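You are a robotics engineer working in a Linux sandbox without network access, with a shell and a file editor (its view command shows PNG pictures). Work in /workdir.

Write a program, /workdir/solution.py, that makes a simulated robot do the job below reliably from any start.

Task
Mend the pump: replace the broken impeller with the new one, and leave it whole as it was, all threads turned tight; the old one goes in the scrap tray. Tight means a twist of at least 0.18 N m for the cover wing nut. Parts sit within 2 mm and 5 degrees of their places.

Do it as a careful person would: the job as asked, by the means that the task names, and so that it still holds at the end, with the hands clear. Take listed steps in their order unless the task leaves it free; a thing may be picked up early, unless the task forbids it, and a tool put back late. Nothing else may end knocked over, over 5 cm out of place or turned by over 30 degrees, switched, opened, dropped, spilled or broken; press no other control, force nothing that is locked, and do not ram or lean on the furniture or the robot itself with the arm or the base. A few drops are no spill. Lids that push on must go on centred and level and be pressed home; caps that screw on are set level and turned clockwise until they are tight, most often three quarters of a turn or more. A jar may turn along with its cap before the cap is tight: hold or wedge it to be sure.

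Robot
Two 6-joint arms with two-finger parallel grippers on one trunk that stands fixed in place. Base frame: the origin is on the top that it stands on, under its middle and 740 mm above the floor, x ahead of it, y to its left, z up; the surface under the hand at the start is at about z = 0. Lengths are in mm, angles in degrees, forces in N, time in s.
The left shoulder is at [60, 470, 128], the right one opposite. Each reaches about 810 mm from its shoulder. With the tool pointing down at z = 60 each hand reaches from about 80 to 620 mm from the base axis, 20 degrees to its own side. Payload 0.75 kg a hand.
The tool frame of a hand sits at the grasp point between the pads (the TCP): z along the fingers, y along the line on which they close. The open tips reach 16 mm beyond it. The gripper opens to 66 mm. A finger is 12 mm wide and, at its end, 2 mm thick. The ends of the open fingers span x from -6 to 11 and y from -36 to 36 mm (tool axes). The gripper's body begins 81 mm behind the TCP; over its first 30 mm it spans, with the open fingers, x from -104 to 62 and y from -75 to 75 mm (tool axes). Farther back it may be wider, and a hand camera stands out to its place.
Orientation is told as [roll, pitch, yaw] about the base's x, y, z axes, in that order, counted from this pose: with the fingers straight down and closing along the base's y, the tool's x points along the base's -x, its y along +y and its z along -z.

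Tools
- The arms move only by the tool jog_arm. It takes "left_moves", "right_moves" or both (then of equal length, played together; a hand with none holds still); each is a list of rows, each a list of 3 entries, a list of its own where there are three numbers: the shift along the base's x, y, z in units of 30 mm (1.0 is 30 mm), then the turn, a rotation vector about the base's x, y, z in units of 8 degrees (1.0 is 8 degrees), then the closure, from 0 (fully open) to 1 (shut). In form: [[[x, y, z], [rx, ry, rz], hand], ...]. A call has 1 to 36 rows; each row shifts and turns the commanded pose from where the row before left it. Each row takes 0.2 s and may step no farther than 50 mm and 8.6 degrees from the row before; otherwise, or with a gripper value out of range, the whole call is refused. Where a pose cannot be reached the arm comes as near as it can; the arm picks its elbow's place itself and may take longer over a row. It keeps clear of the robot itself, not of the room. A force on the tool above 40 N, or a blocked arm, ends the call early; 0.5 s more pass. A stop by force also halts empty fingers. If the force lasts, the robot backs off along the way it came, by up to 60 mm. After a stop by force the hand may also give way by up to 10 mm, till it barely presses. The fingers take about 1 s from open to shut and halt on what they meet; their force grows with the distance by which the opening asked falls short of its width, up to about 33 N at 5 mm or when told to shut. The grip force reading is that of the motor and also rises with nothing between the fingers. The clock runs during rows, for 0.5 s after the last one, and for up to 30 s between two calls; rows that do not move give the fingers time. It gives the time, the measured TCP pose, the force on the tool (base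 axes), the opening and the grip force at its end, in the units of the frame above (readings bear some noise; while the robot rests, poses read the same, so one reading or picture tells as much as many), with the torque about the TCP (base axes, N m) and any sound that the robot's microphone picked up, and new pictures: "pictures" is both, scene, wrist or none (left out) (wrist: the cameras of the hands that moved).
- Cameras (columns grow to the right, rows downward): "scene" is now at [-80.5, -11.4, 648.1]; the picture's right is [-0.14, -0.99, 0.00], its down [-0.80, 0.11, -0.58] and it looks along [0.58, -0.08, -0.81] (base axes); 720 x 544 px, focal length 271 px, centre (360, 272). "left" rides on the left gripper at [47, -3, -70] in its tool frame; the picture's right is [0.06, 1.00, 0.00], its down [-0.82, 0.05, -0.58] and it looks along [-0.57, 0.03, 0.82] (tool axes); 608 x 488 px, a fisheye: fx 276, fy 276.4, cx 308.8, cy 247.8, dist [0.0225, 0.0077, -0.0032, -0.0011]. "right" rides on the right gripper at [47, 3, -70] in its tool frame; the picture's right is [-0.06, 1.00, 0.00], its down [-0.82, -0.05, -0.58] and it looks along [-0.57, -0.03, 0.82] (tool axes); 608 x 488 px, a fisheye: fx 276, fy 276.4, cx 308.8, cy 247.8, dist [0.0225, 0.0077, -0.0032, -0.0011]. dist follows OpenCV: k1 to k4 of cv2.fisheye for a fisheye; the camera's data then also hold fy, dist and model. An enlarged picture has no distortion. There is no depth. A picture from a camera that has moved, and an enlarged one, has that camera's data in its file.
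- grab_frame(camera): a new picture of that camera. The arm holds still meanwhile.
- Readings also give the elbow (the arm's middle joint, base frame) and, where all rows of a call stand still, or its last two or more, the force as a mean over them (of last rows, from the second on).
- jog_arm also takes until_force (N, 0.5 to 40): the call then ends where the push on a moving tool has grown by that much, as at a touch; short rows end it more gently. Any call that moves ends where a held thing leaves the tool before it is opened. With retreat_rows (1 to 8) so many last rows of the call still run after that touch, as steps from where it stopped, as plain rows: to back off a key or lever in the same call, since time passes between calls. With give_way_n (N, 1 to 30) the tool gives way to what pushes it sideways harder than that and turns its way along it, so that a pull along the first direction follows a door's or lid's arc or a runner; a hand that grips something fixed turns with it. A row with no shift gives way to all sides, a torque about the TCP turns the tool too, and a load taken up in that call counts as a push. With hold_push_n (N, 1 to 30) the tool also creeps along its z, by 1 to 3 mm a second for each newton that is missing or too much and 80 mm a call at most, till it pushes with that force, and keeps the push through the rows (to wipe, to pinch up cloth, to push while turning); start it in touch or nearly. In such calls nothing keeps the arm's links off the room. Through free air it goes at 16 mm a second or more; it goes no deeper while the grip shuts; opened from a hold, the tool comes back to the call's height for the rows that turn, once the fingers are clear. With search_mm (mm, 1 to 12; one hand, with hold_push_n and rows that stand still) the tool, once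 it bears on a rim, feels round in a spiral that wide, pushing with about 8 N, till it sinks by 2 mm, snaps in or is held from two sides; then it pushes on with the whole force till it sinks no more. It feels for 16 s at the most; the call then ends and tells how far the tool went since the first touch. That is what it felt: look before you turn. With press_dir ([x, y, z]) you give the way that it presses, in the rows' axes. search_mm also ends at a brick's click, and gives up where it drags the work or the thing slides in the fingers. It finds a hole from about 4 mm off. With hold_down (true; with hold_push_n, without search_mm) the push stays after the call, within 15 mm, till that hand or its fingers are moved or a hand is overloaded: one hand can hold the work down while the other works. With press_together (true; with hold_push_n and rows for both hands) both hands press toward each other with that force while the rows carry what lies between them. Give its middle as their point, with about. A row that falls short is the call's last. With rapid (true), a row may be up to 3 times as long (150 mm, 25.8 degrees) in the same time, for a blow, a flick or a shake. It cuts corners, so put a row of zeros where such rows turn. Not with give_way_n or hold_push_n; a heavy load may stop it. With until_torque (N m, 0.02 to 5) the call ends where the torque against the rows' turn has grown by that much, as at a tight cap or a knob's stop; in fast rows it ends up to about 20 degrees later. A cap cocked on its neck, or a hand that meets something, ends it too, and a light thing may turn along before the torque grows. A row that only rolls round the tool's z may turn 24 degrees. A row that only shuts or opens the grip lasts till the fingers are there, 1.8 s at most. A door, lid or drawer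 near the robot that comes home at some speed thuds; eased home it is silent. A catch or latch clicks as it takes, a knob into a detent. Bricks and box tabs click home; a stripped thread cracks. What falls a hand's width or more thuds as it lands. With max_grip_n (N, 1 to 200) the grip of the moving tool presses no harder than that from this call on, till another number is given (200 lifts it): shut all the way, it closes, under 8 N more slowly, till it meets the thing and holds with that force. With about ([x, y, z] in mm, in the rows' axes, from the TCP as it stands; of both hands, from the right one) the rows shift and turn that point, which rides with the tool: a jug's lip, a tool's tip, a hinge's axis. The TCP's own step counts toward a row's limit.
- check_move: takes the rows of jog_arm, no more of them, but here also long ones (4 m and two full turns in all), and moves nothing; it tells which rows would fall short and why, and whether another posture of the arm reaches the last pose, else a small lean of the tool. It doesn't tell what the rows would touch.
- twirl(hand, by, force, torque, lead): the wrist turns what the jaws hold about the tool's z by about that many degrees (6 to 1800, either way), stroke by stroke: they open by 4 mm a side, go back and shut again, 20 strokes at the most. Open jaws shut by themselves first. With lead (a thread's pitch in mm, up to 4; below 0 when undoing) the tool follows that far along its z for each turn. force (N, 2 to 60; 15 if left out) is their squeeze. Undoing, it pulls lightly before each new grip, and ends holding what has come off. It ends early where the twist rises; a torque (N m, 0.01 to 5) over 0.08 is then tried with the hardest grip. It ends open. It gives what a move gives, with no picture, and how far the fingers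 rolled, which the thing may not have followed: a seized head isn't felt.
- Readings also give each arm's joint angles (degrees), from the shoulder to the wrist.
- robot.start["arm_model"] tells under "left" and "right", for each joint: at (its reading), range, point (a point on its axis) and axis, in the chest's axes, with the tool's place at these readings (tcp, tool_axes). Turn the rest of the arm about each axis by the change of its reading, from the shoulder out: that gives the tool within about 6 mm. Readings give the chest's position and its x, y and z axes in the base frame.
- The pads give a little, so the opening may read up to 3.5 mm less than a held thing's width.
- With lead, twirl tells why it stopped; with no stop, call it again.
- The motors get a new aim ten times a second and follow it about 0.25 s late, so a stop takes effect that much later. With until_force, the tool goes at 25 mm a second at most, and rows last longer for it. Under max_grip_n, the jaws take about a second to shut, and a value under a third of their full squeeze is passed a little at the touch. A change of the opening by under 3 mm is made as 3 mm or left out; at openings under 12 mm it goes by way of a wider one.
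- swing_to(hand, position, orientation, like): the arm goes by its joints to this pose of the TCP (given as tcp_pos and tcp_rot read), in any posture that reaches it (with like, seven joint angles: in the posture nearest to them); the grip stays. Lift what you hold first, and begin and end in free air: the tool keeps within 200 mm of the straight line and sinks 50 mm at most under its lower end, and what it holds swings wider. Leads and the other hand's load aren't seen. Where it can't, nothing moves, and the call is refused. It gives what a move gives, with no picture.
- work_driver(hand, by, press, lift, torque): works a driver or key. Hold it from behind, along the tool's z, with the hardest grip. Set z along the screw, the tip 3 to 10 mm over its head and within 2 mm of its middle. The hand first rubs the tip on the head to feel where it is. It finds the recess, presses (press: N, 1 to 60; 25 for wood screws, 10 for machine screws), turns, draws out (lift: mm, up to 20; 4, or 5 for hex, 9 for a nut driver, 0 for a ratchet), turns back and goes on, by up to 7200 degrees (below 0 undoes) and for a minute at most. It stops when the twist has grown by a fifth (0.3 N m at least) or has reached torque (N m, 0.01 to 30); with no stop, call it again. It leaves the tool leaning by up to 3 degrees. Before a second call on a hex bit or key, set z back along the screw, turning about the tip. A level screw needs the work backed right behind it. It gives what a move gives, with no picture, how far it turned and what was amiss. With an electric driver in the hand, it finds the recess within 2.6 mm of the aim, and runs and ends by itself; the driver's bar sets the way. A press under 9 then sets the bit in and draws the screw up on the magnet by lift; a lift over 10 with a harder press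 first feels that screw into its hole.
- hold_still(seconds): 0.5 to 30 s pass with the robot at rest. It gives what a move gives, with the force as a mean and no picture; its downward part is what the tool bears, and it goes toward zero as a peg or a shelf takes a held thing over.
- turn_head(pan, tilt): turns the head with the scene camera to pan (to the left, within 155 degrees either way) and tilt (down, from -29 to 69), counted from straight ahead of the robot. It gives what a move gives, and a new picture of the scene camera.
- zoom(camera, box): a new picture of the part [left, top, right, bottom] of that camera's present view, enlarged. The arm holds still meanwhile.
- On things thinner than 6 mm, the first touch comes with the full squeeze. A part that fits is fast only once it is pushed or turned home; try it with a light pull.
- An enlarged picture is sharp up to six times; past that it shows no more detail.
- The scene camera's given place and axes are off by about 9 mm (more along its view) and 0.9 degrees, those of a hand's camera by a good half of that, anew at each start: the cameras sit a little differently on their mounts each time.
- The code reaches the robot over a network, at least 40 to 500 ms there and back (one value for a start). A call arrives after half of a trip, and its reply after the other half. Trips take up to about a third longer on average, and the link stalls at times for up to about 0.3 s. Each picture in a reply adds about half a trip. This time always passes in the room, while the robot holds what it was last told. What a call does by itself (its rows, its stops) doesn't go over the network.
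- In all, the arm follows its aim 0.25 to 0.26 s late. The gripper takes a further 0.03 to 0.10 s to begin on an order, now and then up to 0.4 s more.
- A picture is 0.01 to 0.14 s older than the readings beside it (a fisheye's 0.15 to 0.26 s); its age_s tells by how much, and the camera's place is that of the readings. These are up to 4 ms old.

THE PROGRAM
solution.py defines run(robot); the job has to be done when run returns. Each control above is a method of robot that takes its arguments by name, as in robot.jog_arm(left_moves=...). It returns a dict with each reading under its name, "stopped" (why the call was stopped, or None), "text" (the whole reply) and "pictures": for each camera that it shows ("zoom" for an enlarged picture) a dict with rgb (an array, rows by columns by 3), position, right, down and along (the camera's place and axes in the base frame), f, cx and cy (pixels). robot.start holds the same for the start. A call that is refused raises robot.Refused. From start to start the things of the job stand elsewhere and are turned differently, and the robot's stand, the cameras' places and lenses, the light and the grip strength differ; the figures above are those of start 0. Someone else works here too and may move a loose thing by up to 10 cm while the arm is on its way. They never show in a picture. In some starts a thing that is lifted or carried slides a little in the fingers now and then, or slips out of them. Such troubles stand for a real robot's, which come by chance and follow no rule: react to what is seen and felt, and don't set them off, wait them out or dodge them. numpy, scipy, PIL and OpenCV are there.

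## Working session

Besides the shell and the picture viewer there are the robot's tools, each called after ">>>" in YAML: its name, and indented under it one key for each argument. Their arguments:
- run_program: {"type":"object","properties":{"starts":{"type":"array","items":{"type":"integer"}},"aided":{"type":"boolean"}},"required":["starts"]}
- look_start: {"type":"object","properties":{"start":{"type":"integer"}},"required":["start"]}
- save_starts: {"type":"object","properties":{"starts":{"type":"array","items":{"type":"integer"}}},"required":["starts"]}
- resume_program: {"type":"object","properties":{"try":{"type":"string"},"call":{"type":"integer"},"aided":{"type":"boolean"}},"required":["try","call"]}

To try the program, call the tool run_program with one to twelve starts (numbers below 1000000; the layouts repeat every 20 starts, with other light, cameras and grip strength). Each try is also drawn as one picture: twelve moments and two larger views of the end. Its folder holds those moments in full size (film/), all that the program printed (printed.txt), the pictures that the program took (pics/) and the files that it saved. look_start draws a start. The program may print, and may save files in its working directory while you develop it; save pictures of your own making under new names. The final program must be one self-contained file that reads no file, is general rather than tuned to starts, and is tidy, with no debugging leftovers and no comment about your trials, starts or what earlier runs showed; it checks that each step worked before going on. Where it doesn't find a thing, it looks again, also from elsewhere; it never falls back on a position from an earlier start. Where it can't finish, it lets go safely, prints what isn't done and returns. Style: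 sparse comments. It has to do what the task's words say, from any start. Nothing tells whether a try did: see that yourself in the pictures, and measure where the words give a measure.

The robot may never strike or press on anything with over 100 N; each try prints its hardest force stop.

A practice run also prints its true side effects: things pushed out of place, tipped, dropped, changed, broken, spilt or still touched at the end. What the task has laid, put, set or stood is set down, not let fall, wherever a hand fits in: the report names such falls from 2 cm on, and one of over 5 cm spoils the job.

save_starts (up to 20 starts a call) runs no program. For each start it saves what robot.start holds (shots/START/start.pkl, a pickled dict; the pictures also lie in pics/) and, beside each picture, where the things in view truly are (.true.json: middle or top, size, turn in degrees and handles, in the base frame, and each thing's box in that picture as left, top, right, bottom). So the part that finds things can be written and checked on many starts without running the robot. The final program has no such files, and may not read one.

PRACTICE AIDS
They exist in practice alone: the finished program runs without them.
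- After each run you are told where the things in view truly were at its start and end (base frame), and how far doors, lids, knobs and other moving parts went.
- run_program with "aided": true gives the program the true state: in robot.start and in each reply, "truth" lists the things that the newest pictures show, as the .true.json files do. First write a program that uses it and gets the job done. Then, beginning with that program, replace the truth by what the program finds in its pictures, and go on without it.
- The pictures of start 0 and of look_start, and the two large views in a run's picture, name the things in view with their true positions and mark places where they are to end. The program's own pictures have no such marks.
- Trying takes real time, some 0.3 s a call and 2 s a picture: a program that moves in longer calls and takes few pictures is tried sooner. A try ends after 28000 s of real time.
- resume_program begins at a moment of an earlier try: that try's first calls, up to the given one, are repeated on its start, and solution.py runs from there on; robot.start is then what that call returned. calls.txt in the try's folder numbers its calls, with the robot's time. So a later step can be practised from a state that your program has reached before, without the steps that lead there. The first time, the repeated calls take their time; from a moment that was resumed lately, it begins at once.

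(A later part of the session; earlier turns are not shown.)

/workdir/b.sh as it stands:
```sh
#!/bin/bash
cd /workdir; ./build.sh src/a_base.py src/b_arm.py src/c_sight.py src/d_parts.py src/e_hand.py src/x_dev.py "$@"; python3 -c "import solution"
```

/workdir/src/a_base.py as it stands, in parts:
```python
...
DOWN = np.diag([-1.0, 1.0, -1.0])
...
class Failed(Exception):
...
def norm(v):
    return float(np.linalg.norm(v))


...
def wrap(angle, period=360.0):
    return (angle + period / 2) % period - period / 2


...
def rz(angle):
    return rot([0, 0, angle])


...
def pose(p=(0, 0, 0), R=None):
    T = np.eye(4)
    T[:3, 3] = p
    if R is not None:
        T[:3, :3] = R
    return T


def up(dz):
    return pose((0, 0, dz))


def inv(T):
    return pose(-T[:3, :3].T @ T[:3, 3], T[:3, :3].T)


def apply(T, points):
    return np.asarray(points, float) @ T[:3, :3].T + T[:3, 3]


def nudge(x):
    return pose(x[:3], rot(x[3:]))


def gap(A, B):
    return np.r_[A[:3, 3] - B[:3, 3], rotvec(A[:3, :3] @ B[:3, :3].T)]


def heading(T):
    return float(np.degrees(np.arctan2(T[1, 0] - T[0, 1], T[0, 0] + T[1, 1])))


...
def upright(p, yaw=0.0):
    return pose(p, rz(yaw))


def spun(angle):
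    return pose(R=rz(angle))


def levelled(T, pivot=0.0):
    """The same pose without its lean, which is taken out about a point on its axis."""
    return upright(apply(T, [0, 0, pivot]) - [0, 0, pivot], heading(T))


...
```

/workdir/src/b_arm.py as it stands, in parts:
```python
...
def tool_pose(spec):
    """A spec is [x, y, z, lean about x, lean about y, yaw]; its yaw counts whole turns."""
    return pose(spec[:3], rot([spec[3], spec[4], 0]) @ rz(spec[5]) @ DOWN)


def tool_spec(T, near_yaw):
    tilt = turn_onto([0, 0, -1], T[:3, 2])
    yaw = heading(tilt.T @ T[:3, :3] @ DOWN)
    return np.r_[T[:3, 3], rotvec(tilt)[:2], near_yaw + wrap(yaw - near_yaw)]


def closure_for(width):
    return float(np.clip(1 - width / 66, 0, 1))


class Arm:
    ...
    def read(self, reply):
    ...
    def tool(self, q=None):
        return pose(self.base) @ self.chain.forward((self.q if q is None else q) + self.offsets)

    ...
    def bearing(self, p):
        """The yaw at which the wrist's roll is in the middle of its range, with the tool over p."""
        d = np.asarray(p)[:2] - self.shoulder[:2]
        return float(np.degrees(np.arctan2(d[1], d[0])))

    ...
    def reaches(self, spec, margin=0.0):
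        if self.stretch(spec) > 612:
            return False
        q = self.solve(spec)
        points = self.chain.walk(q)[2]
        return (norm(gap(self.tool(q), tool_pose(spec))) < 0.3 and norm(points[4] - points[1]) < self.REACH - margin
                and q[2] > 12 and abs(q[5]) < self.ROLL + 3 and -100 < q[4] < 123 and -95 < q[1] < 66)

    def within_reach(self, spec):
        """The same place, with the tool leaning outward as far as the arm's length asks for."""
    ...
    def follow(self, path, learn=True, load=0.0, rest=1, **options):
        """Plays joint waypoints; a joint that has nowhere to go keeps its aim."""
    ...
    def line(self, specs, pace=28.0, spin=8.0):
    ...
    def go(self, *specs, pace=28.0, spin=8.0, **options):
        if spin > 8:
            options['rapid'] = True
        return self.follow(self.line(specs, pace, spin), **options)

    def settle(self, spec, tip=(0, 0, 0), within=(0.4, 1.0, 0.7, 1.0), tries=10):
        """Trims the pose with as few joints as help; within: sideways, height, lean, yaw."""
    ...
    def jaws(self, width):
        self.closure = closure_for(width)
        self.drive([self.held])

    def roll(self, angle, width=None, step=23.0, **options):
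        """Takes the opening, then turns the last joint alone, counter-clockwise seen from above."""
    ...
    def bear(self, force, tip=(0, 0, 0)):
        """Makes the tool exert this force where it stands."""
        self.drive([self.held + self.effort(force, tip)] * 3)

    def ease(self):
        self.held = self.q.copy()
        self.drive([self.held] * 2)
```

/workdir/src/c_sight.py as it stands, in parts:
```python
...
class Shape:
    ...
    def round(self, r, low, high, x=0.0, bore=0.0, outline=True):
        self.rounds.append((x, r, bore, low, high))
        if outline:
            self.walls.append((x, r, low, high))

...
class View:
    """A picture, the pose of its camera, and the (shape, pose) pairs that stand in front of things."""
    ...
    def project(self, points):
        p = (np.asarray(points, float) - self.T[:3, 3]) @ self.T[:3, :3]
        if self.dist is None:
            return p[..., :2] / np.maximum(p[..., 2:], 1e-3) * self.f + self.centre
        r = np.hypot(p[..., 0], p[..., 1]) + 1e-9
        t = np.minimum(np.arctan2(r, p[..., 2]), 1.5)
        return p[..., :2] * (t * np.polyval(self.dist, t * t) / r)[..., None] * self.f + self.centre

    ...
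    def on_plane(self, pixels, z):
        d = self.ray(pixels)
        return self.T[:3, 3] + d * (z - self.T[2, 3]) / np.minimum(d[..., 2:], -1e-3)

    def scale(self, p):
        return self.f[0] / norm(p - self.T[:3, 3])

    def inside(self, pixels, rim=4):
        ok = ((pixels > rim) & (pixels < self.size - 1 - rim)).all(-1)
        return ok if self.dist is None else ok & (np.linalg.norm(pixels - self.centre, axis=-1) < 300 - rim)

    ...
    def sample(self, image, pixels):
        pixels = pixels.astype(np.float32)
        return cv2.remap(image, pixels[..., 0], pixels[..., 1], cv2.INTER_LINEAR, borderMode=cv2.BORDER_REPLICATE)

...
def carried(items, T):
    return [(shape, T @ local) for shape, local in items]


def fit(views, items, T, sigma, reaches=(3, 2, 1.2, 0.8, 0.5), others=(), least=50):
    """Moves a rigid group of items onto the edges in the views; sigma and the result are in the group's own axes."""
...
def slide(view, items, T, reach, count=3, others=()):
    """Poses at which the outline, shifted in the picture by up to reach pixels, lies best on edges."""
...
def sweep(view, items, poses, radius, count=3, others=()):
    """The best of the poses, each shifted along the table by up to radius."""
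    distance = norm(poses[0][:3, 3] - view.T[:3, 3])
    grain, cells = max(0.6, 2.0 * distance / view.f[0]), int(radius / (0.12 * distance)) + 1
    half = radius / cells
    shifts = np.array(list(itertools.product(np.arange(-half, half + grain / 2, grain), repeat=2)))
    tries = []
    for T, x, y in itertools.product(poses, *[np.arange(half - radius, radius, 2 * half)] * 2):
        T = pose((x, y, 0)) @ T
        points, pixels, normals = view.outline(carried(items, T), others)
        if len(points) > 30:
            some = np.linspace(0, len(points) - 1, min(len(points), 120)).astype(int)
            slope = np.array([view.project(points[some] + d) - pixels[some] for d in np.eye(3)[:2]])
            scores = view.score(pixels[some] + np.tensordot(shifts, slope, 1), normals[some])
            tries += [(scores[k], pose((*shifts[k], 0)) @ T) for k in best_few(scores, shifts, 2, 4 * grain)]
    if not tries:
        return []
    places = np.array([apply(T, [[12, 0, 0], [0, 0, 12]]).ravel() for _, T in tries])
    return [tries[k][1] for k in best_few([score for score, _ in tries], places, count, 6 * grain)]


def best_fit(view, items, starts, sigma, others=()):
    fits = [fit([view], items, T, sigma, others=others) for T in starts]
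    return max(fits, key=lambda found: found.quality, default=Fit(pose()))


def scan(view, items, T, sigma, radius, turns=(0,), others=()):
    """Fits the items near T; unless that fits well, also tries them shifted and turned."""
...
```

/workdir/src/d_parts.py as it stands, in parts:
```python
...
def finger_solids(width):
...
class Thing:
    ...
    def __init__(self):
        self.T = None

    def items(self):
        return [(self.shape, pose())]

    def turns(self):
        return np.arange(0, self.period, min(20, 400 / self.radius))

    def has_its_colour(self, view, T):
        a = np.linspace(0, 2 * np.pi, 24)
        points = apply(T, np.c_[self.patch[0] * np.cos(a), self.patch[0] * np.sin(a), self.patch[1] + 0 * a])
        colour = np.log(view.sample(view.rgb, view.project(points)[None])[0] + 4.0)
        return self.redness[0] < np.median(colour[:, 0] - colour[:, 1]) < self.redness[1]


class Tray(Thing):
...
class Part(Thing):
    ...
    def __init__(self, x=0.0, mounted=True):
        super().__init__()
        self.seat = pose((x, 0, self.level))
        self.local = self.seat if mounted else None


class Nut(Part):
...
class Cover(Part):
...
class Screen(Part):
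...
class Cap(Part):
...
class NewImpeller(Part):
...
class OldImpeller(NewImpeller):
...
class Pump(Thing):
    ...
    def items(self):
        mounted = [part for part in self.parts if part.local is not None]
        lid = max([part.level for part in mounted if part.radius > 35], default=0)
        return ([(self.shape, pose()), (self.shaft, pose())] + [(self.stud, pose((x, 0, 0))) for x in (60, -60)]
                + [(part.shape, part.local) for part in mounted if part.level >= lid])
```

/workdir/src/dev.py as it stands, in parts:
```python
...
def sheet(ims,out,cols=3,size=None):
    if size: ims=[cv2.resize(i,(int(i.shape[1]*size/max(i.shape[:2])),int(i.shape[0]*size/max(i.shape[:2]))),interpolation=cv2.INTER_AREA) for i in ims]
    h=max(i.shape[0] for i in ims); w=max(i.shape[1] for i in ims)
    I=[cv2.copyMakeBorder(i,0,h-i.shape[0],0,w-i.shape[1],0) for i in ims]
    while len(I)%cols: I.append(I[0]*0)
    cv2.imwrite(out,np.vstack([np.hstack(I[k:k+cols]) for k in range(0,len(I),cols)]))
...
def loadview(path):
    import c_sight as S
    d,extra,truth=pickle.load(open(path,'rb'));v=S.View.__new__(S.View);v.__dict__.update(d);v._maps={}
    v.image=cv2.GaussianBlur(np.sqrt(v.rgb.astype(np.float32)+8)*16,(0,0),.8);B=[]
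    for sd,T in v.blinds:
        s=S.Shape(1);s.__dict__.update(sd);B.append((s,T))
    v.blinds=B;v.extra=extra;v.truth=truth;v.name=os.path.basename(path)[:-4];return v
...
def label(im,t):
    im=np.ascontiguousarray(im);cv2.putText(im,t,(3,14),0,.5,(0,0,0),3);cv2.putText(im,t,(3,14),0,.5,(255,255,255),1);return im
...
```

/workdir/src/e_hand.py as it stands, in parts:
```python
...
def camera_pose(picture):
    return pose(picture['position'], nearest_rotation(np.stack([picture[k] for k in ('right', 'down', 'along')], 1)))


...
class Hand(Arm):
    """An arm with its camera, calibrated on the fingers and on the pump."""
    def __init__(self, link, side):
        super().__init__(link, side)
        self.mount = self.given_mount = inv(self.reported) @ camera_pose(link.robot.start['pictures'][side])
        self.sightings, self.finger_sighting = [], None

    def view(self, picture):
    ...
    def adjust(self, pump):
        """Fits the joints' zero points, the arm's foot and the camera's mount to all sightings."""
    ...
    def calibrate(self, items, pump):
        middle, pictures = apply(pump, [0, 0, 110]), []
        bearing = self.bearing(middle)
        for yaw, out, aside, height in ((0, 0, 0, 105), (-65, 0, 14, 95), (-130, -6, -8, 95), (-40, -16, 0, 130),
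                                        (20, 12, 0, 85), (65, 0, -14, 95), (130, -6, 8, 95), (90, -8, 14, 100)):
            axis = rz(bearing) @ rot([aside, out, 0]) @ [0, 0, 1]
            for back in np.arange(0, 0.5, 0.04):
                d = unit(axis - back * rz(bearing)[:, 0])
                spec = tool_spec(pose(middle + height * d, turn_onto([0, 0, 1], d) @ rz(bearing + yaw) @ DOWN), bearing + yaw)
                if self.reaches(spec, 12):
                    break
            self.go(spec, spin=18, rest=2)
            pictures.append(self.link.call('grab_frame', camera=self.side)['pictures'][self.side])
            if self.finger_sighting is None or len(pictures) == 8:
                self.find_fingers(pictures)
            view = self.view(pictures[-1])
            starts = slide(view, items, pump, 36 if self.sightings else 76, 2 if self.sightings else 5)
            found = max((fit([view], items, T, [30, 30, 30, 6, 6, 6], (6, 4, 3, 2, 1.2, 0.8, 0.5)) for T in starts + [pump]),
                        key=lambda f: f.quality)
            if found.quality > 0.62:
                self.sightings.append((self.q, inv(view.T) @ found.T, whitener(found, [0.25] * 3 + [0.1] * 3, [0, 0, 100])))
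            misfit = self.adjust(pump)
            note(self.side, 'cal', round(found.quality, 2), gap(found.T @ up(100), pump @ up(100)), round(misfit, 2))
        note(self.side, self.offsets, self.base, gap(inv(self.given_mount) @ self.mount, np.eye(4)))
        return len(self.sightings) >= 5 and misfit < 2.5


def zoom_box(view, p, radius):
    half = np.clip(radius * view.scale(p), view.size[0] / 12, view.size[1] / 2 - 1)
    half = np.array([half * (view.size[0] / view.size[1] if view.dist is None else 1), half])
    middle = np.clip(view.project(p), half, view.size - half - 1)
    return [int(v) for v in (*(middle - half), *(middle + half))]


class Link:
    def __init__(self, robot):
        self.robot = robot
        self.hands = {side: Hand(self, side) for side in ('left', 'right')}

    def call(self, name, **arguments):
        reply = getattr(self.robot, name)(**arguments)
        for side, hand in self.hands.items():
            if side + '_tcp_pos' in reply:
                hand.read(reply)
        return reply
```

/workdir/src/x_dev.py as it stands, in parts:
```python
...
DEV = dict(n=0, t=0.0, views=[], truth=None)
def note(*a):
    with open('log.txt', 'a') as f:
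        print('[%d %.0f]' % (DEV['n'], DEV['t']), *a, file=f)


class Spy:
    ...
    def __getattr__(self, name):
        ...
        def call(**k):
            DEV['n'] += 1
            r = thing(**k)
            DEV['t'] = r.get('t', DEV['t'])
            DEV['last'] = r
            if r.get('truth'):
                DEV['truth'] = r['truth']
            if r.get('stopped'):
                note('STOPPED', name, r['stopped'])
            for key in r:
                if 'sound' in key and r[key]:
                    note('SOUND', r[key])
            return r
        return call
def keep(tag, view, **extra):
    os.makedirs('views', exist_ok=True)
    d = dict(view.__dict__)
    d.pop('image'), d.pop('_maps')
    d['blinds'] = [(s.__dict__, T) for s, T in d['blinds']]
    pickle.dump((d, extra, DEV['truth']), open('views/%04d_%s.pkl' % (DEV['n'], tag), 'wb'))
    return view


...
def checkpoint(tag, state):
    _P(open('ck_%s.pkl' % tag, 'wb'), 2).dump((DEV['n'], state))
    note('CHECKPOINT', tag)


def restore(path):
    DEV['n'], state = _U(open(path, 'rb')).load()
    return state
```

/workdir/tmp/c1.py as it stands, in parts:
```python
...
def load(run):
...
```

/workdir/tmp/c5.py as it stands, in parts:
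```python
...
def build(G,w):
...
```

```bash
cd /workdir; python3 - <<'E'
s=open('src/c_sight.py').read()
s=s.replace("grain, cells = max(0.6, 2.0 * distance / view.f[0]), int(radius / (0.12 * distance)) + 1","grain, cells = max(0.6, 1.4 * distance / view.f[0]), int(radius / (0.1 * distance)) + 1")
open('src/c_sight.py','w').write(s)
s=open('src/e_hand.py').read()
s=s.replace('''        self.sightings, self.finger_sighting = [], None
''','''        self.sightings, self.finger_sighting, self.calibrated = [], None, False
        self.part, self.grasp, self.way_back = None, None, None
        self.home = np.r_[250, 360 * np.sign(self.shoulder[1]), 220, 0, 0, 0]
        self.home[5] = self.bearing(self.home)
''')
s=s.replace('''        middle, pictures = apply(pump, [0, 0, 110]), []
''','''        middle, pictures, self.sightings = apply(pump, [0, 0, 110]), [], []
        self.adjust(pump)
''')
s=s.replace('''        return len(self.sightings) >= 5 and misfit < 2.5
''','''        self.calibrated = len(self.sightings) >= 5 and misfit < 2.5

    def distance(self, T):
        return norm(T[:2, 3] - self.shoulder[:2])

    def spec_for(self, T, grasp, period, yaw=None):
        """The tool's spec for a part at T, which may be turned by whole periods to bring the tool near this yaw."""
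        yaw = self.bearing(T[:3, 3]) if yaw is None else yaw
        off = tool_spec(T @ inv(grasp), yaw)[5] - yaw
        return tool_spec(T @ spun(wrap(off, period) - off) @ inv(grasp), yaw)

    def rise(self, height, pace=12.0, **options):
        goal = self.spec()
        goal[2] += height
        self.go(self.within_reach(goal), pace=pace, **options)
        return goal[2] - self.spec()[2]

    def travel(self, goal, skyline=160.0):
        """Goes up, across and down, with all that hangs below the tool over the skyline."""
        here = self.spec()
        hang = max(16.0, self.grasp[2, 3] + 2 if self.part else 0)
        way = [np.r_[spec[:2], max(spec[2], skyline + hang), spec[3:]] for spec in (here, here, goal, goal)]
        if norm(goal[:2] - here[:2]) < 15 and abs(goal[5] - here[5]) < 10:
            way = []
        self.go(*map(self.within_reach, way + [goal]), spin=18, rest=2)

    def park(self):
        if self.way_back:
            for q in self.way_back:
                self.swing(q, learn=False)
            self.way_back, self.doubt = None, np.full(6, 1.0)
        if norm(self.spec()[:3] - self.home[:3]) > 30:
            self.travel(self.home)

    def swing(self, goal, step=5.0, **options):
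        n = int(np.abs(goal - self.q).max() / step) + 1
        self.follow([self.q + (goal - self.q) * k / n for k in range(1, n + 1)], **options)

    def flat_joints(self, p, contact):
        """Joint angles that bring a point of the tool to p, with the fingers pointing outward and nearly level."""
        def joints(x):
            return np.r_[x[:3], 0, x[3], -self.offsets[5] - self.offsets[3]]

        def errors(x):
            T = self.tool(joints(x))
            return np.r_[apply(T, contact) - p, 200 * (T[2, 2] + np.sin(np.radians(13)))]

        return joints(least_squares(errors, [self.sign * self.bearing(p), -20, 120, -40]).x)


class Head:
    def __init__(self, link):
        self.link, self.picture = link, link.robot.start['pictures']['scene']

    def look(self, **turn):
        reply = self.link.call('turn_head', **turn) if turn else self.link.call('grab_frame', camera='scene')
        self.picture = reply['pictures']['scene']
        return View(self.picture, camera_pose(self.picture))

    def peer(self, p, radius):
        view = View(self.picture, camera_pose(self.picture))
        return View(self.link.call('zoom', camera='scene', box=zoom_box(view, p, radius))['pictures']['zoom'], view.T)
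''')
s=s.replace("if found.quality > 0.62:","if found.quality > 0.58:")
s=s.replace('''        self.hands = {side: Hand(self, side) for side in ('left', 'right')}''','''        self.hands = [Hand(self, side) for side in ('left', 'right')]
        self.head = Head(self)''')
s=s.replace('''        for side, hand in self.hands.items():
            if side + '_tcp_pos' in reply:''','''        for hand in self.hands:
            if hand.side + '_tcp_pos' in reply:''')
open('src/e_hand.py','w').write(s+'\n\n')
s=open('src/d_parts.py').read()
s=s.replace('''        self.T = None
''','''        self.T, self.lost = pose((250, 0, 0)), True
''')
s=s.replace('''        self.local = self.seat if mounted else None
''','''        self.local = self.seat if mounted else None
        self.grasp = inv(spun(self.twist) @ pose((self.ahead, 0, self.tip + 15.5), DOWN))
''')
open('src/d_parts.py','w').write(s)
E
cat > src/f_find.py <<'E'
from e_hand import *

GOOD = 0.55


class Bench:
    """What is known of the things on the table, and the ways to find them."""

    def __init__(self, robot):
        self.link = Link(robot)
        self.hands, self.head = self.link.hands, self.link.head
        self.nuts, self.cover, self.screen, self.cap = [Nut(60), Nut(-60)], Cover(), Screen(), Cap()
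        self.old, self.new = OldImpeller(), NewImpeller(mounted=False)
        self.parts = self.nuts + [self.cover, self.screen, self.cap, self.old, self.new]
        self.pump, self.tray = Pump(self.parts), Tray()

    def other(self, hand):
        return self.hands[hand is self.hands[0]]

    def lying(self, but=None):
        busy = [but] + [hand.part for hand in self.hands]
        return [part for part in self.parts if part.local is None and not part.lost and part not in busy]

    def in_the_way(self, thing):
        return [] if thing is self.pump or self.pump.lost else carried(self.pump.items(), self.pump.T)

    def examine(self, thing, centre, radius):
        """Looks for a thing in an enlarged scene picture round a point on the table."""
        view = self.head.peer(centre + [0, 0, thing.height / 2], radius + 1.3 * thing.radius)
        others = self.in_the_way(thing)
        starts = sweep(view, thing.items(), [upright(centre, angle) for angle in thing.turns()], radius, 4, others)
        found = best_fit(view, thing.items(), starts, [10, 10, 8, 1, 1, 8], others)
        keep('examine', view, thing=type(thing).__name__, T=found.T, quality=found.quality)
        note('examine', thing.name, centre, round(found.quality, 2), found.T[:3, 3], round(heading(found.T)), thing.has_its_colour(view, found.T))
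        if found.quality > GOOD and thing.has_its_colour(view, found.T):
            middle = np.array([0, 0, 0.6 * thing.height])
            T = upright(view.on_plane(view.project(apply(found.T, middle)), middle[2] + centre[2]) - middle, heading(found.T))
            if all(norm(part.T[:2, 3] - T[:2, 3]) > 15 for part in self.lying(thing)):
                return T
        return None

    def hunt(self, thing):
        """Searches the table with the scene camera: the likeliest places first, then outward from where it last was."""
        for hand in self.hands:
            hand.park()
        grid = np.array(list(itertools.product(range(-40, 500, 100), range(-400, 401, 100), [2])), float)
        grid = grid[np.argsort(np.linalg.norm(grid - thing.T[:3, 3], axis=1))]
        for turn in ({}, {'pan': 25, 'tilt': 60}, {'pan': -25, 'tilt': 60}):
            view, places = self.head.look(**turn), []
            if thing.radius > 20:
                poses = [upright((250, y, 0), angle) for y in (-220, 220) for angle in range(0, min(thing.period, 180), 12)]
                likely = sweep(view, thing.items(), poses, 220, 12, self.in_the_way(thing))
                places = [(T[:3, 3] + [0, 0, 2], 20) for T in likely if thing.has_its_colour(view, T)]
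            for centre, radius in places + [(centre, 55) for centre in grid if view.inside(view.project(centre))]:
                T = self.examine(thing, centre, radius)
                if T is not None:
                    thing.T, thing.lost = T, False
                    return
        raise Failed('the %s cannot be found' % thing.name)

    def need(self, thing):
        if thing.lost:
            self.hunt(thing)
        return thing.T

    def sight_pump(self, hand):
        """The pump's pose as this hand's camera sees it now."""
        view = hand.look()
        if hand.part:
            view.blinds.append((hand.part.shape, hand.tool() @ hand.grasp))
        if self.other(hand).way_back:
            view.blinds.append((finger_solids(0), self.other(hand).tool()))
        found = scan(view, self.pump.items(), self.pump.T, [4, 4, 1, 0.3, 0.3, 3], 14, (0, -4, 4, -8, 8))
        keep('pump', view, T=found.T, quality=found.quality)
        note('pump', round(found.quality, 2), gap(found.T @ up(105), self.pump.T @ up(105)))
        if found.quality < GOOD:
            self.pump.lost = True
            raise Failed('the pump is not where it was')
        T = levelled(found.T, 105)
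        self.pump.T = upright(T[:3, 3] * [1, 1, 0], heading(T))
        return T

    def sight_part(self, hand, part, T, radius, sigma=(4, 4, 1.5, 0.4, 0.4, 8)):
        view = hand.peer(apply(T, [0, 0, part.height / 2]), 1.15 * part.radius + radius)
        found = scan(view, part.items(), T, sigma, radius, wrap(part.turns(), part.period))
        keep('part', view, thing=type(part).__name__, T=found.T, quality=found.quality)
        note('part', part.name, round(found.quality, 2), gap(found.T, T))
        return found.T if found.quality > GOOD and part.has_its_colour(view, found.T) else None

    def sight_held(self, hand):
        """Measures how the part lies in the fingers."""
        part, T = hand.part, hand.tool() @ hand.grasp
        if hand.width < part.width - 5:
            raise Failed('the %s has slipped out' % part.name)
        view, sigma = hand.peer(apply(T, [0, 0, part.height / 2]), 1.1 * part.radius + 10), [3, 3, 2, 2, 2, 6]
        found = fit([view], part.items(), T, sigma)
        if found.quality < 0.72:
            swung = [hand.tool() @ nudge([0, 0, 12, 0, angle, 0]) @ up(-12) @ hand.grasp for angle in (0, -7, 7, -15, 15, -25, 25)]
            starts = [start for S in swung for start in slide(view, part.items(), S, int(4 * view.scale(T[:3, 3])) * 2, 1)]
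            found = max(found, best_fit(view, part.items(), starts, [3, 3, 3, 4, 4, 8]), key=lambda f: f.quality)
        keep('held', view, thing=type(part).__name__, T=found.T, quality=found.quality)
        note('held', part.name, round(found.quality, 2), gap(inv(hand.tool()) @ found.T, hand.grasp), 'width', hand.width)
        if found.quality > GOOD:
            hand.grasp = inv(hand.tool()) @ found.T
        return found.quality > GOOD

    def free_spot(self, part, hands):
        """A bare place on the table at which these hands can set the part down and take it up again."""
        view = self.head.look()
        x, y = np.meshgrid(np.arange(-60, 480, 4.0), np.arange(-440, 440, 4.0), indexing='ij')
        points = np.stack([x, y, 0 * x], -1)
        pixels = view.project(points)
        hue = np.diff(np.log(view.sample(cv2.GaussianBlur(view.rgb.astype(np.float32), (0, 0), 1), pixels) + 6), axis=-1)
        seen = view.inside(pixels)
        bare = seen & (np.linalg.norm(hue - np.median(hue[seen & (x < 250) & (abs(y) < 330)], 0), axis=-1) < 0.2)
        room = 4 * cv2.distanceTransform(np.pad(bare, 1).astype(np.uint8), cv2.DIST_L2, 5)[1:-1, 1:-1]
        for thing in self.lying(part) + [self.pump]:
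            room = np.minimum(room, np.linalg.norm(points - thing.T[:3, 3], axis=-1) - thing.radius - 8)
        reach = np.array([np.linalg.norm(points[..., :2] - hand.shoulder[:2], axis=-1) for hand in hands])
        cost = np.abs(reach - 310).max(0) + 0.6 * np.linalg.norm(points - self.pump.T[:3, 3], axis=-1)
        cost += 8 * np.maximum(max(part.radius, 18) + 28 - room, 0)
        usable = (room > max(part.radius, 18) + 10) & (reach.min(0) > 235) & (reach.max(0) < 545) & (np.hypot(x, y) > 140)
        keep('spot', view, bare=bare, usable=usable)
        for p in points[usable][np.argsort(cost[usable])]:
            specs = [hand.spec_for(pose(p), part.grasp, 1) for hand in hands]
            if all(self.has_room(spec) and hand.reaches(spec, 10) for hand, spec in zip(hands, specs)):
                return p
        raise Failed('there is no free place for the ' + part.name)

    def has_room(self, spec):
        """Whether the gripper's body stays clear of the pump and of the robot's trunk."""
        posts = [(apply(self.pump.T, p), r) for p, r in (((0, 0, 108), 50), ((60, 0, 132), 22), ((-60, 0, 132), 22), ((0, 0, 148), 24))]
        for top, radius in posts + [(np.array([0, 0, 700.0]), 35)]:
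            p = apply(inv(tool_pose(spec)), top)
            if p[2] < -81 and norm(p[:2] - np.clip(p[:2], (-104, -75), (62, 75))) < radius:
                return False
        return True


E
cat > src/g_job.py <<'E'
from f_find import *

TIGHT = 0.34
FEELERS = ((0, 0), (1, 0), (-1, 0), (0, 1), (0, -1), (2, 0), (-2, 0), (0, 0))


def above(spec, height):
    return np.r_[spec[:2], spec[2] + height, spec[3:]]


class Job(Bench):
    def steps(self):
        outer = self.nuts + [self.cover, self.screen, self.cap]
        return ([('find the pump, the new impeller and the scrap tray', self.get_ready, None)]
                + [('take off the ' + part.name, self.take_off, part) for part in outer]
                + [('put the broken impeller in the scrap tray', self.scrap, self.old)]
                + [('fit the ' + part.name, self.mount, part) for part in [self.new] + outer[::-1]])

    def get_ready(self, _):
        for hand in self.hands:
            hand.park()
        for thing in (self.pump, self.tray, self.new):
            self.need(thing)
        for hand in sorted(self.hands, key=lambda hand: -hand.distance(self.pump.T)):
            if not hand.calibrated:
                self.other(hand).park()
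                hand.calibrate(self.pump.items(), self.pump.T)
            if not hand.calibrated:
                self.pump.lost = True
                raise Failed('the %s camera does not make out the pump' % hand.side)

    def seat(self, part):
        return self.need(self.pump) @ (part.seat if part.local is None else part.local)

    def hand_for(self, part, T):
        """Of the hands that can work at the part's seat, the one nearest to T."""
        able = [hand for hand in self.hands
                if hand.reaches(above(hand.spec_for(self.seat(part), part.grasp, 1), part.entry + 12), 4)]
        if not able:
            return min(self.hands, key=lambda hand: hand.distance(self.seat(part)))
        return min(able, key=lambda hand: hand.distance(T))

    def hover(self, hand, part, T, yaw=None):
        self.other(hand).park()
        hand.closure = closure_for(part.opening)
        spec = hand.spec_for(T, part.grasp, part.period, yaw)
        hand.travel(above(spec, max(part.height - part.tip + 14, 150 - spec[2] if T[2, 3] > 50 else 30)))

    def grip(self, hand, part, T, yaw=None):
        goal = hand.spec_for(T, part.grasp, part.period, yaw)
        over = above(goal, part.height - part.tip + (12 if part is self.old else 5))
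        hand.go(over, pace=14, spin=18)
        hand.settle(over, within=(1.5, 3, 1.5, 3))
        hand.go(goal, pace=7, learn=False)
        if hand.spec()[2] > goal[2] + 3.5:
            raise Failed('the fingers do not get down to the ' + part.name)
        hand.settle(goal, within=(0.7, 0.9, 1, 2), tries=5)
        hand.jaws(0)
        note('grip', part.name, hand.width, hand.spec() - goal, hand.trims)
        if abs(hand.width - part.width) > 3:
            raise Failed('the fingers missed the ' + part.name)
        hand.part, hand.grasp = part, inv(hand.tool()) @ T

    def release(self, hand):
        part, hand.part = hand.part, None
        hand.ease()
        T = hand.tool() @ hand.grasp
        hand.jaws(part.opening)
        hand.rise(max(part.height - part.tip + 14, 150 - hand.spec()[2] if T[2, 3] > 50 else 30), rest=2)
        return T

    def take_off(self, part):
        if part.local is not None:
            hand = self.hand_for(part, self.seat(part))
            {Nut: self.unscrew, Cap: self.pull_cap}.get(type(part), self.lift_out)(hand, part)
        for hand in self.hands:
            if hand.part is part:
                self.lay(hand, self.free_spot(part, [hand]))
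        self.need(part)

    def lift_out(self, hand, part):
        self.hover(hand, part, self.seat(part))
        self.grip(hand, part, self.sight_pump(hand) @ part.local)
        if hand.rise(part.entry + 4, pace=5, learn=False) > 8:
            raise Failed('the %s sticks' % part.name)
        part.local = None

    def pick(self, hand, part):
        for _ in range(3):
            self.hover(hand, part, part.T)
            T = self.sight_part(hand, part, part.T, 24)
            if T is None:
                part.lost = True
                raise Failed('the %s is not where it was' % part.name)
            moved, part.T = norm(T[:2, 3] - part.T[:2, 3]), levelled(T, part.tip)
            if moved < 8:
                break
        self.grip(hand, part, part.T)
        hand.rise(15, pace=8)

    def lay(self, hand, p):
        part = hand.part
        self.other(hand).park()
        hand.travel(above(hand.spec_for(pose(p), hand.grasp, 1), 45))
        self.sight_held(hand)
        goal = hand.spec_for(pose(p), hand.grasp, 1)
        hand.go(above(goal, 8), pace=14)
        hand.settle(above(goal, 8), within=(3, 1.5, 1.2, 5))
        hand.go(above(goal, -2.5), pace=4, learn=False)
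        note('lay', part.name, hand.spec() - goal)
        if hand.spec()[2] > goal[2] + 5.5:
            raise Failed('something lies under the ' + part.name)
        part.T = upright(np.r_[self.release(hand)[:2, 3], p[2]], heading(tool_pose(goal) @ hand.grasp))
        T = self.sight_part(hand, part, part.T, 10)
        part.T, part.lost = part.T if T is None else levelled(T), T is None

    def fetch(self, hand, part):
        """Gets the part into this hand, by way of the other one and the table if need be."""
        other = self.other(hand)
        if part not in (hand.part, other.part):
            self.pick(other if hand.distance(self.need(part)) > 565 else hand, part)
        if other.part is part:
            self.lay(other, self.free_spot(part, self.hands))
            self.need(part)
            self.pick(hand, part)

    def scrap(self, part):
        hand = min(self.hands, key=lambda hand: hand.distance(self.need(self.tray)))
        if part.local is not None:
            self.lift_out(self.hand_for(part, self.tray.T), part)
        if not self.in_tray(part):
            self.fetch(hand, part)
            self.other(hand).park()
            hand.travel(above(hand.spec_for(self.tray.T, hand.grasp, 1), 130))
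            view = hand.look()
            view.blinds.append((part.shape, hand.tool() @ hand.grasp))
            found = scan(view, self.tray.items(), self.tray.T, [8, 8, 2, 0.5, 0.5, 5], 24, (0, -6, 6))
            keep('tray', view, T=found.T, quality=found.quality)
            note('tray', round(found.quality, 2), gap(found.T, self.tray.T))
            if found.quality < GOOD or not self.tray.has_its_colour(view, found.T):
                self.tray.lost = True
                raise Failed('the scrap tray is not where it was')
            self.tray.T = levelled(found.T)
            self.lay(hand, apply(self.tray.T, [0, 0, 4]))
        if not self.in_tray(part):
            raise Failed('the broken impeller is not in the scrap tray')

    def in_tray(self, part):
        if any(hand.part is part for hand in self.hands):
            return False
        return np.abs(apply(inv(self.tray.T), self.need(part)[:3, 3])[:2]).max() < 42

    def brace(self, hand):
        """Lays the shut fingers across the housing's rim, clear of the studs, and presses the pump down."""
        centre, out, best = self.pump.T[:3, 3], rz(hand.bearing(self.pump.T[:3, 3])), -np.inf
        for side in np.arange(-32, 33, 4.0):
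            p = centre + out @ [-np.sqrt(41 ** 2 - side ** 2), side, 105]
            studs = (apply(self.pump.T, [[60, 0, 0], [-60, 0, 0]]) - p) @ out
            room = min(abs(across) if along < 10 else 99 for along, across, _ in studs)
            merit = min(room, 22) - abs(side) / 200 - np.abs(apply(inv(self.pump.T), p)[:2] / (80, 60)).max()
            if merit > best:
                best, spot = merit, p
        contact = (11.5, 0, 4)
        far, near, down = (hand.flat_joints(spot + d, contact) for d in (out @ [-60, 0, 70], [0, 0, 22], [0, 0, -4]))
        hand.closure, hand.way_back = 1.0, [near, far, hand.q.copy()]
        hand.swing(far, learn=False)
        hand.doubt = np.full(6, 1.0)
        hand.swing(near, 2)
        hand.swing(down, 1, learn=False)
        hand.held = hand.q.copy()
        for force in (4, 7, 10, 13, 16, 19):
            hand.bear([0, 0, -force], contact)
            note('brace', force, apply(hand.tool(), contact) - spot, hand.force)
            if norm(hand.force) > 19:
                break
        if abs(apply(hand.tool(), contact)[2] - spot[2]) > 6:
            raise Failed('the holding hand is not on the rim')

    def pull_cap(self, hand, cap):
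        holder = self.other(hand)
        yaw = holder.bearing(self.pump.T[:3, 3])
        yaw = hand.bearing(self.pump.T[:3, 3]) + np.clip(wrap(yaw - hand.bearing(self.pump.T[:3, 3])), -155, 155)
        self.hover(hand, cap, self.seat(cap), yaw)
        self.sight_pump(hand)
        self.brace(holder)
        self.grip(hand, cap, self.sight_pump(hand) @ cap.local, yaw)
        start = hand.spec()
        for force in range(8, 45, 3):
            hand.bear([0, 0, force])
            note('pull', force, hand.spec() - start, hand.force, hand.width, holder.force, holder.tool()[2, 3])
            if hand.spec()[2] > start[2] + 14:
                break
        hand.held = hand.q.copy()
        hand.go(hand.within_reach(above(start, 58)), learn=False)
        if not self.sight_held(hand):
            raise Failed('the red cap has not come off')
        cap.local = None
        holder.park()

    def stroke_yaw(self, hand, T, sense):
        """Where the tool has to stand for a long stroke with the wings between the fingers."""
        start = hand.bearing(T[:3, 3]) - 70 * sense
        return start + wrap(heading(T) - start, 180)

    def regrip(self, hand, nut, T, sense, look):
        yaw = self.stroke_yaw(hand, T, sense)
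        hand.roll(yaw - hand.spec()[5], nut.opening)
        if look:
            seen = self.sight_part(hand, nut, T, 4, (1.5, 1.5, 1, 0.3, 0.3, 10))
            T = T if seen is None else levelled(seen, 5)
            yaw += wrap(heading(T) - yaw, 180) * (abs(wrap(heading(T) - yaw, 180) + yaw - hand.bearing(T[:3, 3])) < 165)
        hand.settle(hand.spec_for(T, nut.grasp, 1, yaw), within=(1.0, 1.2, 1, 4), tries=4)
        return T

    def stroke(self, hand, T, sense, **options):
        """Shuts the fingers and turns the nut until the wrist stands a quarter turn past its middle."""
        start, stopped = hand.spec(), False
        try:
            hand.roll(hand.bearing(start) + 90 * sense - start[5], 0, **options)
        except Stopped:
            if not options:
                raise
            stopped = True
        turned = hand.spec()[5] - start[5]
        note('stroke', round(turned), hand.width, hand.spec() - start, hand.moment[2], hand.trims)
        return T @ upright((0, 0, turned / 360), turned), stopped

    def comes_free(self, hand):
        height = hand.spec()[2]
        hand.held = hand.q.copy()
        hand.bear([0, 0, 9])
        free = hand.spec()[2] > height + 5
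        note('tug', hand.spec()[2] - height, hand.force)
        if free:
            hand.ease()
        else:
            hand.bear([0, 0, 0])
        return free

    def reach_nut(self, hand, nut, sense):
        self.hover(hand, nut, self.seat(nut), self.stroke_yaw(hand, self.seat(nut), sense))
        T = self.sight_part(hand, nut, self.sight_pump(hand) @ nut.local, 5, (1.5, 1.5, 1, 0.3, 0.3, 10))
        if T is None:
            raise Failed('the wing nut is not to be seen on its stud')
        T = levelled(T, 5)
        self.grip(hand, nut, T, self.stroke_yaw(hand, T, sense))
        hand.part = None
        return T

    def note_nut(self, nut, T):
        nut.local = upright((nut.seat[0, 3], 0, T[2, 3]), heading(T) - heading(self.pump.T))

    def unscrew(self, hand, nut):
        T = self.reach_nut(hand, nut, 1)
        for count in range(20):
            T, _ = self.stroke(hand, T, 1)
            self.note_nut(nut, T)
            if T[2, 3] > nut.level + 5 and self.comes_free(hand):
                hand.part, hand.grasp, nut.local = nut, nut.grasp, None
                return
            T = self.regrip(hand, nut, T, 1, count % 3 == 0 or abs(hand.width - nut.width) > 0.5)
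        raise Failed('the wing nut does not come off')

    def approaches(self, hand, part, yaw=None):
        """Brings the held part down onto its guide, each time a little elsewhere; yields the tool's spec at the seat."""
        period = 1 if isinstance(part, Nut) else part.period
        clear = max(part.entry, 118 - part.level) + 10
        self.other(hand).park()
        spec = above(hand.spec_for(self.seat(part), hand.grasp, period, yaw), clear + 6)
        hand.travel(spec + np.r_[rz(spec[5])[:2, 0] * min(8 + 0.7 * part.radius, 32), 0, 0, 0, 0])
        if not self.sight_held(hand):
            raise Failed('the %s lies askew in the fingers' % part.name)
        seat = self.sight_pump(hand) @ part.seat
        if isinstance(part, Nut):
            seat = self.sight_stud(hand, seat)
        hand.go(hand.within_reach(above(hand.spec_for(seat, hand.grasp, period, yaw), clear)))
        for dx, dy in FEELERS:
            goal = hand.spec_for(pose(rz(spec[5]) @ [1.1 * dx, 1.1 * dy, 0]) @ seat, hand.grasp, period, yaw)
            over = above(goal, part.entry + 2.5)
            if hand.spec()[2] < over[2]:
                hand.rise(over[2] + 2 - hand.spec()[2], pace=5, learn=False)
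            hand.go(over, pace=10, spin=18)
            miss = hand.settle(over, hand.grasp[:3, 3], (0.35, 0.9, 0.7, 0.45 if part is self.cover else 2))
            hand.go(above(goal, max(part.entry - 8, -2)), pace=2.5, learn=False)
            note('approach', part.name, (dx, dy), round(miss, 2), hand.trims, gap(hand.tool() @ hand.grasp, tool_pose(goal) @ hand.grasp), hand.force)
            keep('touch', hand.peer(apply(seat, [0, 0, 10]), 1.1 * part.radius + 12), tool=hand.tool(), grasp=hand.grasp, seat=seat)
            yield goal
        raise Failed('the %s does not go on' % part.name)

    def sight_stud(self, hand, seat):
        T = seat @ up(-Nut.level)
        view = hand.peer(apply(T, [0, 0, 116]), 15)
        view.blinds.append((hand.part.shape, hand.tool() @ hand.grasp))
        cover = [(self.cover.shape, self.pump.T @ self.cover.local)]
        found = fit([view], [(self.pump.stud, pose())], T, [1, 1] + [0.01] * 4, (1.2, 0.8, 0.5, 0.4), cover)
        keep('stud', view, T=found.T, quality=found.quality)
        note('stud', round(found.quality, 2), gap(found.T, T))
        return (found.T if found.quality > GOOD else T) @ up(Nut.level)

    def mount(self, part):
        holding = [hand for hand in self.hands if hand.part is part]
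        if part.local is None:
            hand = self.hand_for(part, holding[0].tool() if holding else self.need(part))
            self.fetch(hand, part)
            {Nut: self.start_nut, Cap: self.press_cap}.get(type(part), self.slide_on)(hand, part)
        if isinstance(part, Nut):
            self.tighten(self.hand_for(part, self.seat(part)), part)

    def push(self, hand, height, forces):
        """Presses harder and harder until the tool has come down to this height."""
        hand.held = hand.q.copy()
        for force in forces:
            if hand.spec()[2] < height:
                break
            hand.bear([0, 0, -force])
            note('push', force, round(hand.spec()[2] - height, 2), hand.force, hand.width, hand.spec())
        return hand.spec()[2] < height

    def slide_on(self, hand, part):
        for goal in self.approaches(hand, part):
            if hand.spec()[2] < goal[2] + part.entry - 3.2:
                hand.go(above(goal, -2.5), pace=4, learn=False)
                note('down', hand.spec() - goal, hand.force)
                if self.push(hand, goal[2] + 1.8, (5, 8, 11)):
                    break
        self.confirm(hand, part)

    def press_cap(self, hand, cap):
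        for goal in self.approaches(hand, cap):
            self.push(hand, goal[2] + 1.0, range(6, 40, 3))
            if hand.spec()[2] < goal[2] + 2 and not self.comes_free(hand):
                break
        self.confirm(hand, cap)

    def confirm(self, hand, part):
        """Lets go and looks whether the part sits in its place."""
        part.local = inv(self.pump.T) @ self.release(hand)
        pump = self.sight_pump(hand)
        T = self.sight_part(hand, part, pump @ part.local, 4, (2, 2, 1.5, 1.5, 1.5, 5))
        if T is not None:
            part.local = inv(pump) @ T
        note('seated', part.name, gap(part.local, part.seat))

    def start_nut(self, hand, nut):
        for _ in self.approaches(hand, nut, hand.bearing(self.seat(nut)[:3, 3]) + 150):
            hand.roll(-300)
            note('started', hand.spec(), hand.force, hand.moment)
            if not self.comes_free(hand):
                break
        self.note_nut(nut, hand.tool() @ hand.grasp)
        self.release(hand)

    def tighten(self, hand, nut):
        T = self.reach_nut(hand, nut, -1)
        for count in range(20):
            T, stopped = self.stroke(hand, T, -1, step=23 if T[2, 3] > nut.level + 1.8 else 12, until_torque=0.1)
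            self.note_nut(nut, T)
            if (stopped or hand.moment[2] > 0.12) and self.pull_tight(hand):
                break
            T = self.regrip(hand, nut, T, -1, count % 3 == 0 or stopped or abs(hand.width - nut.width) > 0.5)
        else:
            raise Failed('the wing nut does not get tight')
        hand.roll(3, nut.opening)
        hand.rise(30, rest=2)
        pump = self.sight_pump(hand)
        T = self.sight_part(hand, nut, T, 4, (1.5, 1.5, 1, 0.3, 0.3, 10))
        note('tight', None if T is None else gap(inv(pump) @ T, nut.seat))
        if T is None or T[2, 3] - pump[2, 3] > nut.level + 1.8:
            raise Failed('the wing nut is not down on the cover')
        self.note_nut(nut, T)

    def pull_tight(self, hand):
        twists = [0.0]
        while abs(hand.q[5]) < 160 and len(twists) < 18:
            hand.roll(-4, step=8)
            twists.append(hand.moment[2])
            if min(twists[-2:]) > TIGHT - 0.04 and twists[-1] > TIGHT:
                note('twists', np.array(twists), hand.width)
                return True
        note('twists short', np.array(twists), hand.width)
        return False

    def recover(self):
        """After a mishap: notes what has been dropped, lets go of what is fixed, and comes clear."""
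        for hand in sorted(self.hands, key=lambda hand: bool(hand.way_back)):
            part = hand.part
            if part and part.local is None and hand.width < part.width - 5:
                part.T, part.lost, hand.part = upright(hand.tool()[:3, 3] * [1, 1, 0]), True, None
            elif part and part.local is not None:
                hand.part = None
            if hand.way_back:
                hand.park()
            elif hand.spec()[2] < 170:
                hand.ease()
                if not hand.part and hand.closure > 0.9:
                    hand.jaws(hand.width + 14)
                hand.rise(175 - hand.spec()[2], learn=False)

    def persist(self, step, part, tries=5):
        for attempt in range(tries):
            try:
                if attempt:
                    self.recover()
                step(part)
                return True
            except (Failed, self.link.robot.Refused) as why:
                print('Trouble:', why)
                note('TROUBLE', why)
        return False

    def finish(self, _):
        for hand in self.hands:
            if hand.part:
                self.lay(hand, self.free_spot(hand.part, [hand]))
            hand.park()


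def run(robot):
    job = Job(robot)
    steps = job.steps()
    while steps and job.persist(*steps[0][1:]):
        del steps[0]
    if steps:
        job.persist(lambda _: job.recover(), None, 2)
        print('Not done: ' + '; '.join(text for text, _, _ in steps))
    job.persist(job.finish, None, 3)
E
cat > src/y_run.py <<'E'


def run(robot):
    t0 = time.time()
    if RESUME:
        job, k = restore(RESUME); job.link.robot._robot = robot
        for h in job.hands: h.read(robot.start)
    else:
        job, k = Job(Spy(robot)), 0
    steps = job.steps(); bad = None
    for k in range(k, min(len(steps), UNTIL)):
        note('STEP', k, steps[k][0], 'wall %.0f' % (time.time() - t0))
        if not job.persist(*steps[k][1:], tries=TRIES):
            bad = steps[k][0]; break
        checkpoint('%02d' % (k + 1), (job, k + 1))
    if bad: print('Not done:', bad)
    if FINISH:
        if bad: job.persist(lambda _: job.recover(), None, 2)
        job.persist(job.finish, None, 3)
    note('END wall %.0f' % (time.time() - t0))
E
cat > mk.sh <<'E'
#!/bin/bash
# mk.sh [resume checkpoint|-] [until] [tries] [finish] [extra file]
cd /workdir; R=${1:--}; [ "$R" = - ] && R=None || R="'/workdir/runs/$R'"
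echo "RESUME, UNTIL, TRIES, FINISH = $R, ${2:-99}, ${3:-5}, ${4:-1}" > tmp/cfg.py
./build.sh src/a_base.py src/b_arm.py src/c_sight.py src/d_parts.py src/e_hand.py src/f_find.py src/g_job.py src/x_dev.py tmp/cfg.py src/y_run.py $5; python3 -c "import solution" && python3 -m pyflakes solution.py 2>/dev/null | head
E
chmod +x mk.sh; python3 - <<'E'
s=open('/workdir/src/x_dev.py').read()
s=s.replace("""            for key in r:
                if 'sound' in key and r[key]:
                    note('SOUND', r[key])
""","""            for line in r.get('text', '').split('\\n'):
                if line and not line.startswith(('t:', 'left_', 'right_', 'chest', 'head', 'taken', 'stopped')):
                    note('TEXT', line[:200])
""")
s=s.replace("""    pickle.dump((d, extra, DEV['truth']), open(""","""    d['rgb'] = cv2.imencode('.jpg', d['rgb'], [cv2.IMWRITE_JPEG_QUALITY, 96])[1]
    pickle.dump((d, extra, DEV['truth']), open(""")
open('/workdir/src/x_dev.py','w').write(s)
s=open('/workdir/src/dev.py').read()
s=s.replace("v._maps={}\n","v._maps={}\n    if v.rgb.ndim<3: v.rgb=cv2.imdecode(v.rgb,1)\n")
open('/workdir/src/dev.py','w').write(s)
E
./mk.sh - 99 2 0; df -h /workdir | tail -1; du -sh runs
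cat > tmp/f2.py <<'E'
import sys,time;sys.path.insert(0,'src');sys.path.insert(0,'.')
from dev import *
import solution as S
from solution import *
S.keep=lambda tag,view,**k:S.DEV.update(k);S.note=lambda *a:None
class R:
    def __init__(s,k): s.start=pickle.load(open('shots/%d/start.pkl'%k,'rb'))
    def grab_frame(s,camera): return s.start
ims=[]
for k in range(20):
    th=json.load(open('shots/%d/pics/000_scene.true.json'%k))['things'];g=lambda n:[t for t in th if t['name']==n and 'centre' in t][0]
    j=Job(R(k));c=g('pump cover');j.pump.T=upright((*c['centre'][:2],0),c['yaw']);j.pump.lost=False;out=str(k);v=j.head.look();im=v.rgb[:,:,::-1].copy()
    tr=upright(g('scrap tray')['centre']);ni=upright(g('new impeller')['centre'])
    for p in j.nuts+[j.cover,j.screen,j.cap,j.old,j.new]:
        h=j.hand_for(p,{j.old:tr,j.new:ni}.get(p,j.seat(p)));hs=[h]
        if p in (j.old,j.new):
            if h.side==('left' if p is j.old else 'right'): continue
            hs=j.hands
        try: q=j.free_spot(p,hs)
        except Failed: out+=' FAIL '+p.name;continue
        if len(hs)==1: p.local=None;p.lost=False;p.T=pose(q)
        out+=' %s%s(%d,%d)'%(p.name.split()[-1],h.side[0].upper(),q[0],q[1])
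        a=np.linspace(0,6.3,30);cv2.polylines(im,[v.project(q+p.radius*np.c_[np.cos(a),np.sin(a),0*a]).astype(np.int32)],True,(0,255,0))
    x,y=np.meshgrid(np.arange(-60,480,4.0),np.arange(-440,440,4.0),indexing='ij');px=v.project(np.stack([x,y,0*x],-1))[~DEV['bare']].astype(int);px=px[v.inside(px)][::2];im[px[:,1],px[:,0]]=(255,0,255)
    print(out);ims.append(label(im[150:,60:660],str(k)))
sheet(ims[:12],'tmp/a.jpg',3)
E
python3 tmp/f2.py
```

```text
/dev/vda        252G  2.0G   80G   3% /
527M	runs
0 nutR(128,-168) nutL(76,160) coverL(140,248) screenL(0,208) capL(348,128)
1 nutR(156,-176) nutL(196,192) coverR(192,-56) screenR(64,-160) capR(156,-248) impellerR(132,64)
2 nutR(180,-184) nutL(180,184) coverR(56,-160) screenR(128,64) capR(320,-148)
3 nutR(160,-176) nutL(180,184) coverR(36,-160) screenR(128,-64) capR(156,-248)
4 nutR(156,-176) nutL(180,184) coverR(36,-144) screenR(136,-44) capR(164,-248)
5 nutR(200,-192) nutL(232,212) coverL(116,164) screenL(236,304) capL(196,68) impellerL(184,-4)
6 nutR(132,-168) nutL(200,192) coverR(32,-236) screenR(168,-80) capR(196,8) impellerR(132,48)
7 nutR(92,-160) nutL(148,172) coverL(28,160) screenL(352,132) capL(124,240)
8 nutR(120,-164) nutL(160,176) coverR(28,-236) screenR(164,-236) capR(100,-104)
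9 nutR(172,-188) nutL(180,184) coverR(48,-160) screenR(192,-272) capR(364,-132)
10 nutR(132,-168) nutL(44,160) coverL(124,240) screenL(332,104) capL(0,240)
11 nutR(172,-180) nutL(180,184) coverL(56,160) screenL(196,276) capL(128,60)
12 nutR(100,-160) nutL(160,176) coverR(20,-236) screenR(156,-224) capR(108,-92)
13 nutR(192,-192) nutL(180,184) coverR(72,-160) screenR(136,-36) capR(192,-264)
14 nutR(184,-188) nutL(180,184) coverR(60,-160) screenR(188,-272) capR(132,48)
15 nutL(220,208) nutL(136,168) coverL(24,148) screenL(260,292) capL(128,80) FAIL new impeller
16 nutR(140,-172) nutR(68,-160) FAIL cover screenR(124,-80) capR(-4,-168) impellerR(156,20)
17 nutR(192,-188) nutL(212,200) coverR(68,-160) screenR(188,-80) capR(192,-260) impellerR(196,24)
18 nutR(180,-184) nutL(232,212) coverR(56,-160) screenR(196,-92) capR(164,-256) impellerR(196,12)
19 nutL(84,160) nutL(280,196) coverL(148,252) screenL(0,192) capL(352,200)
```

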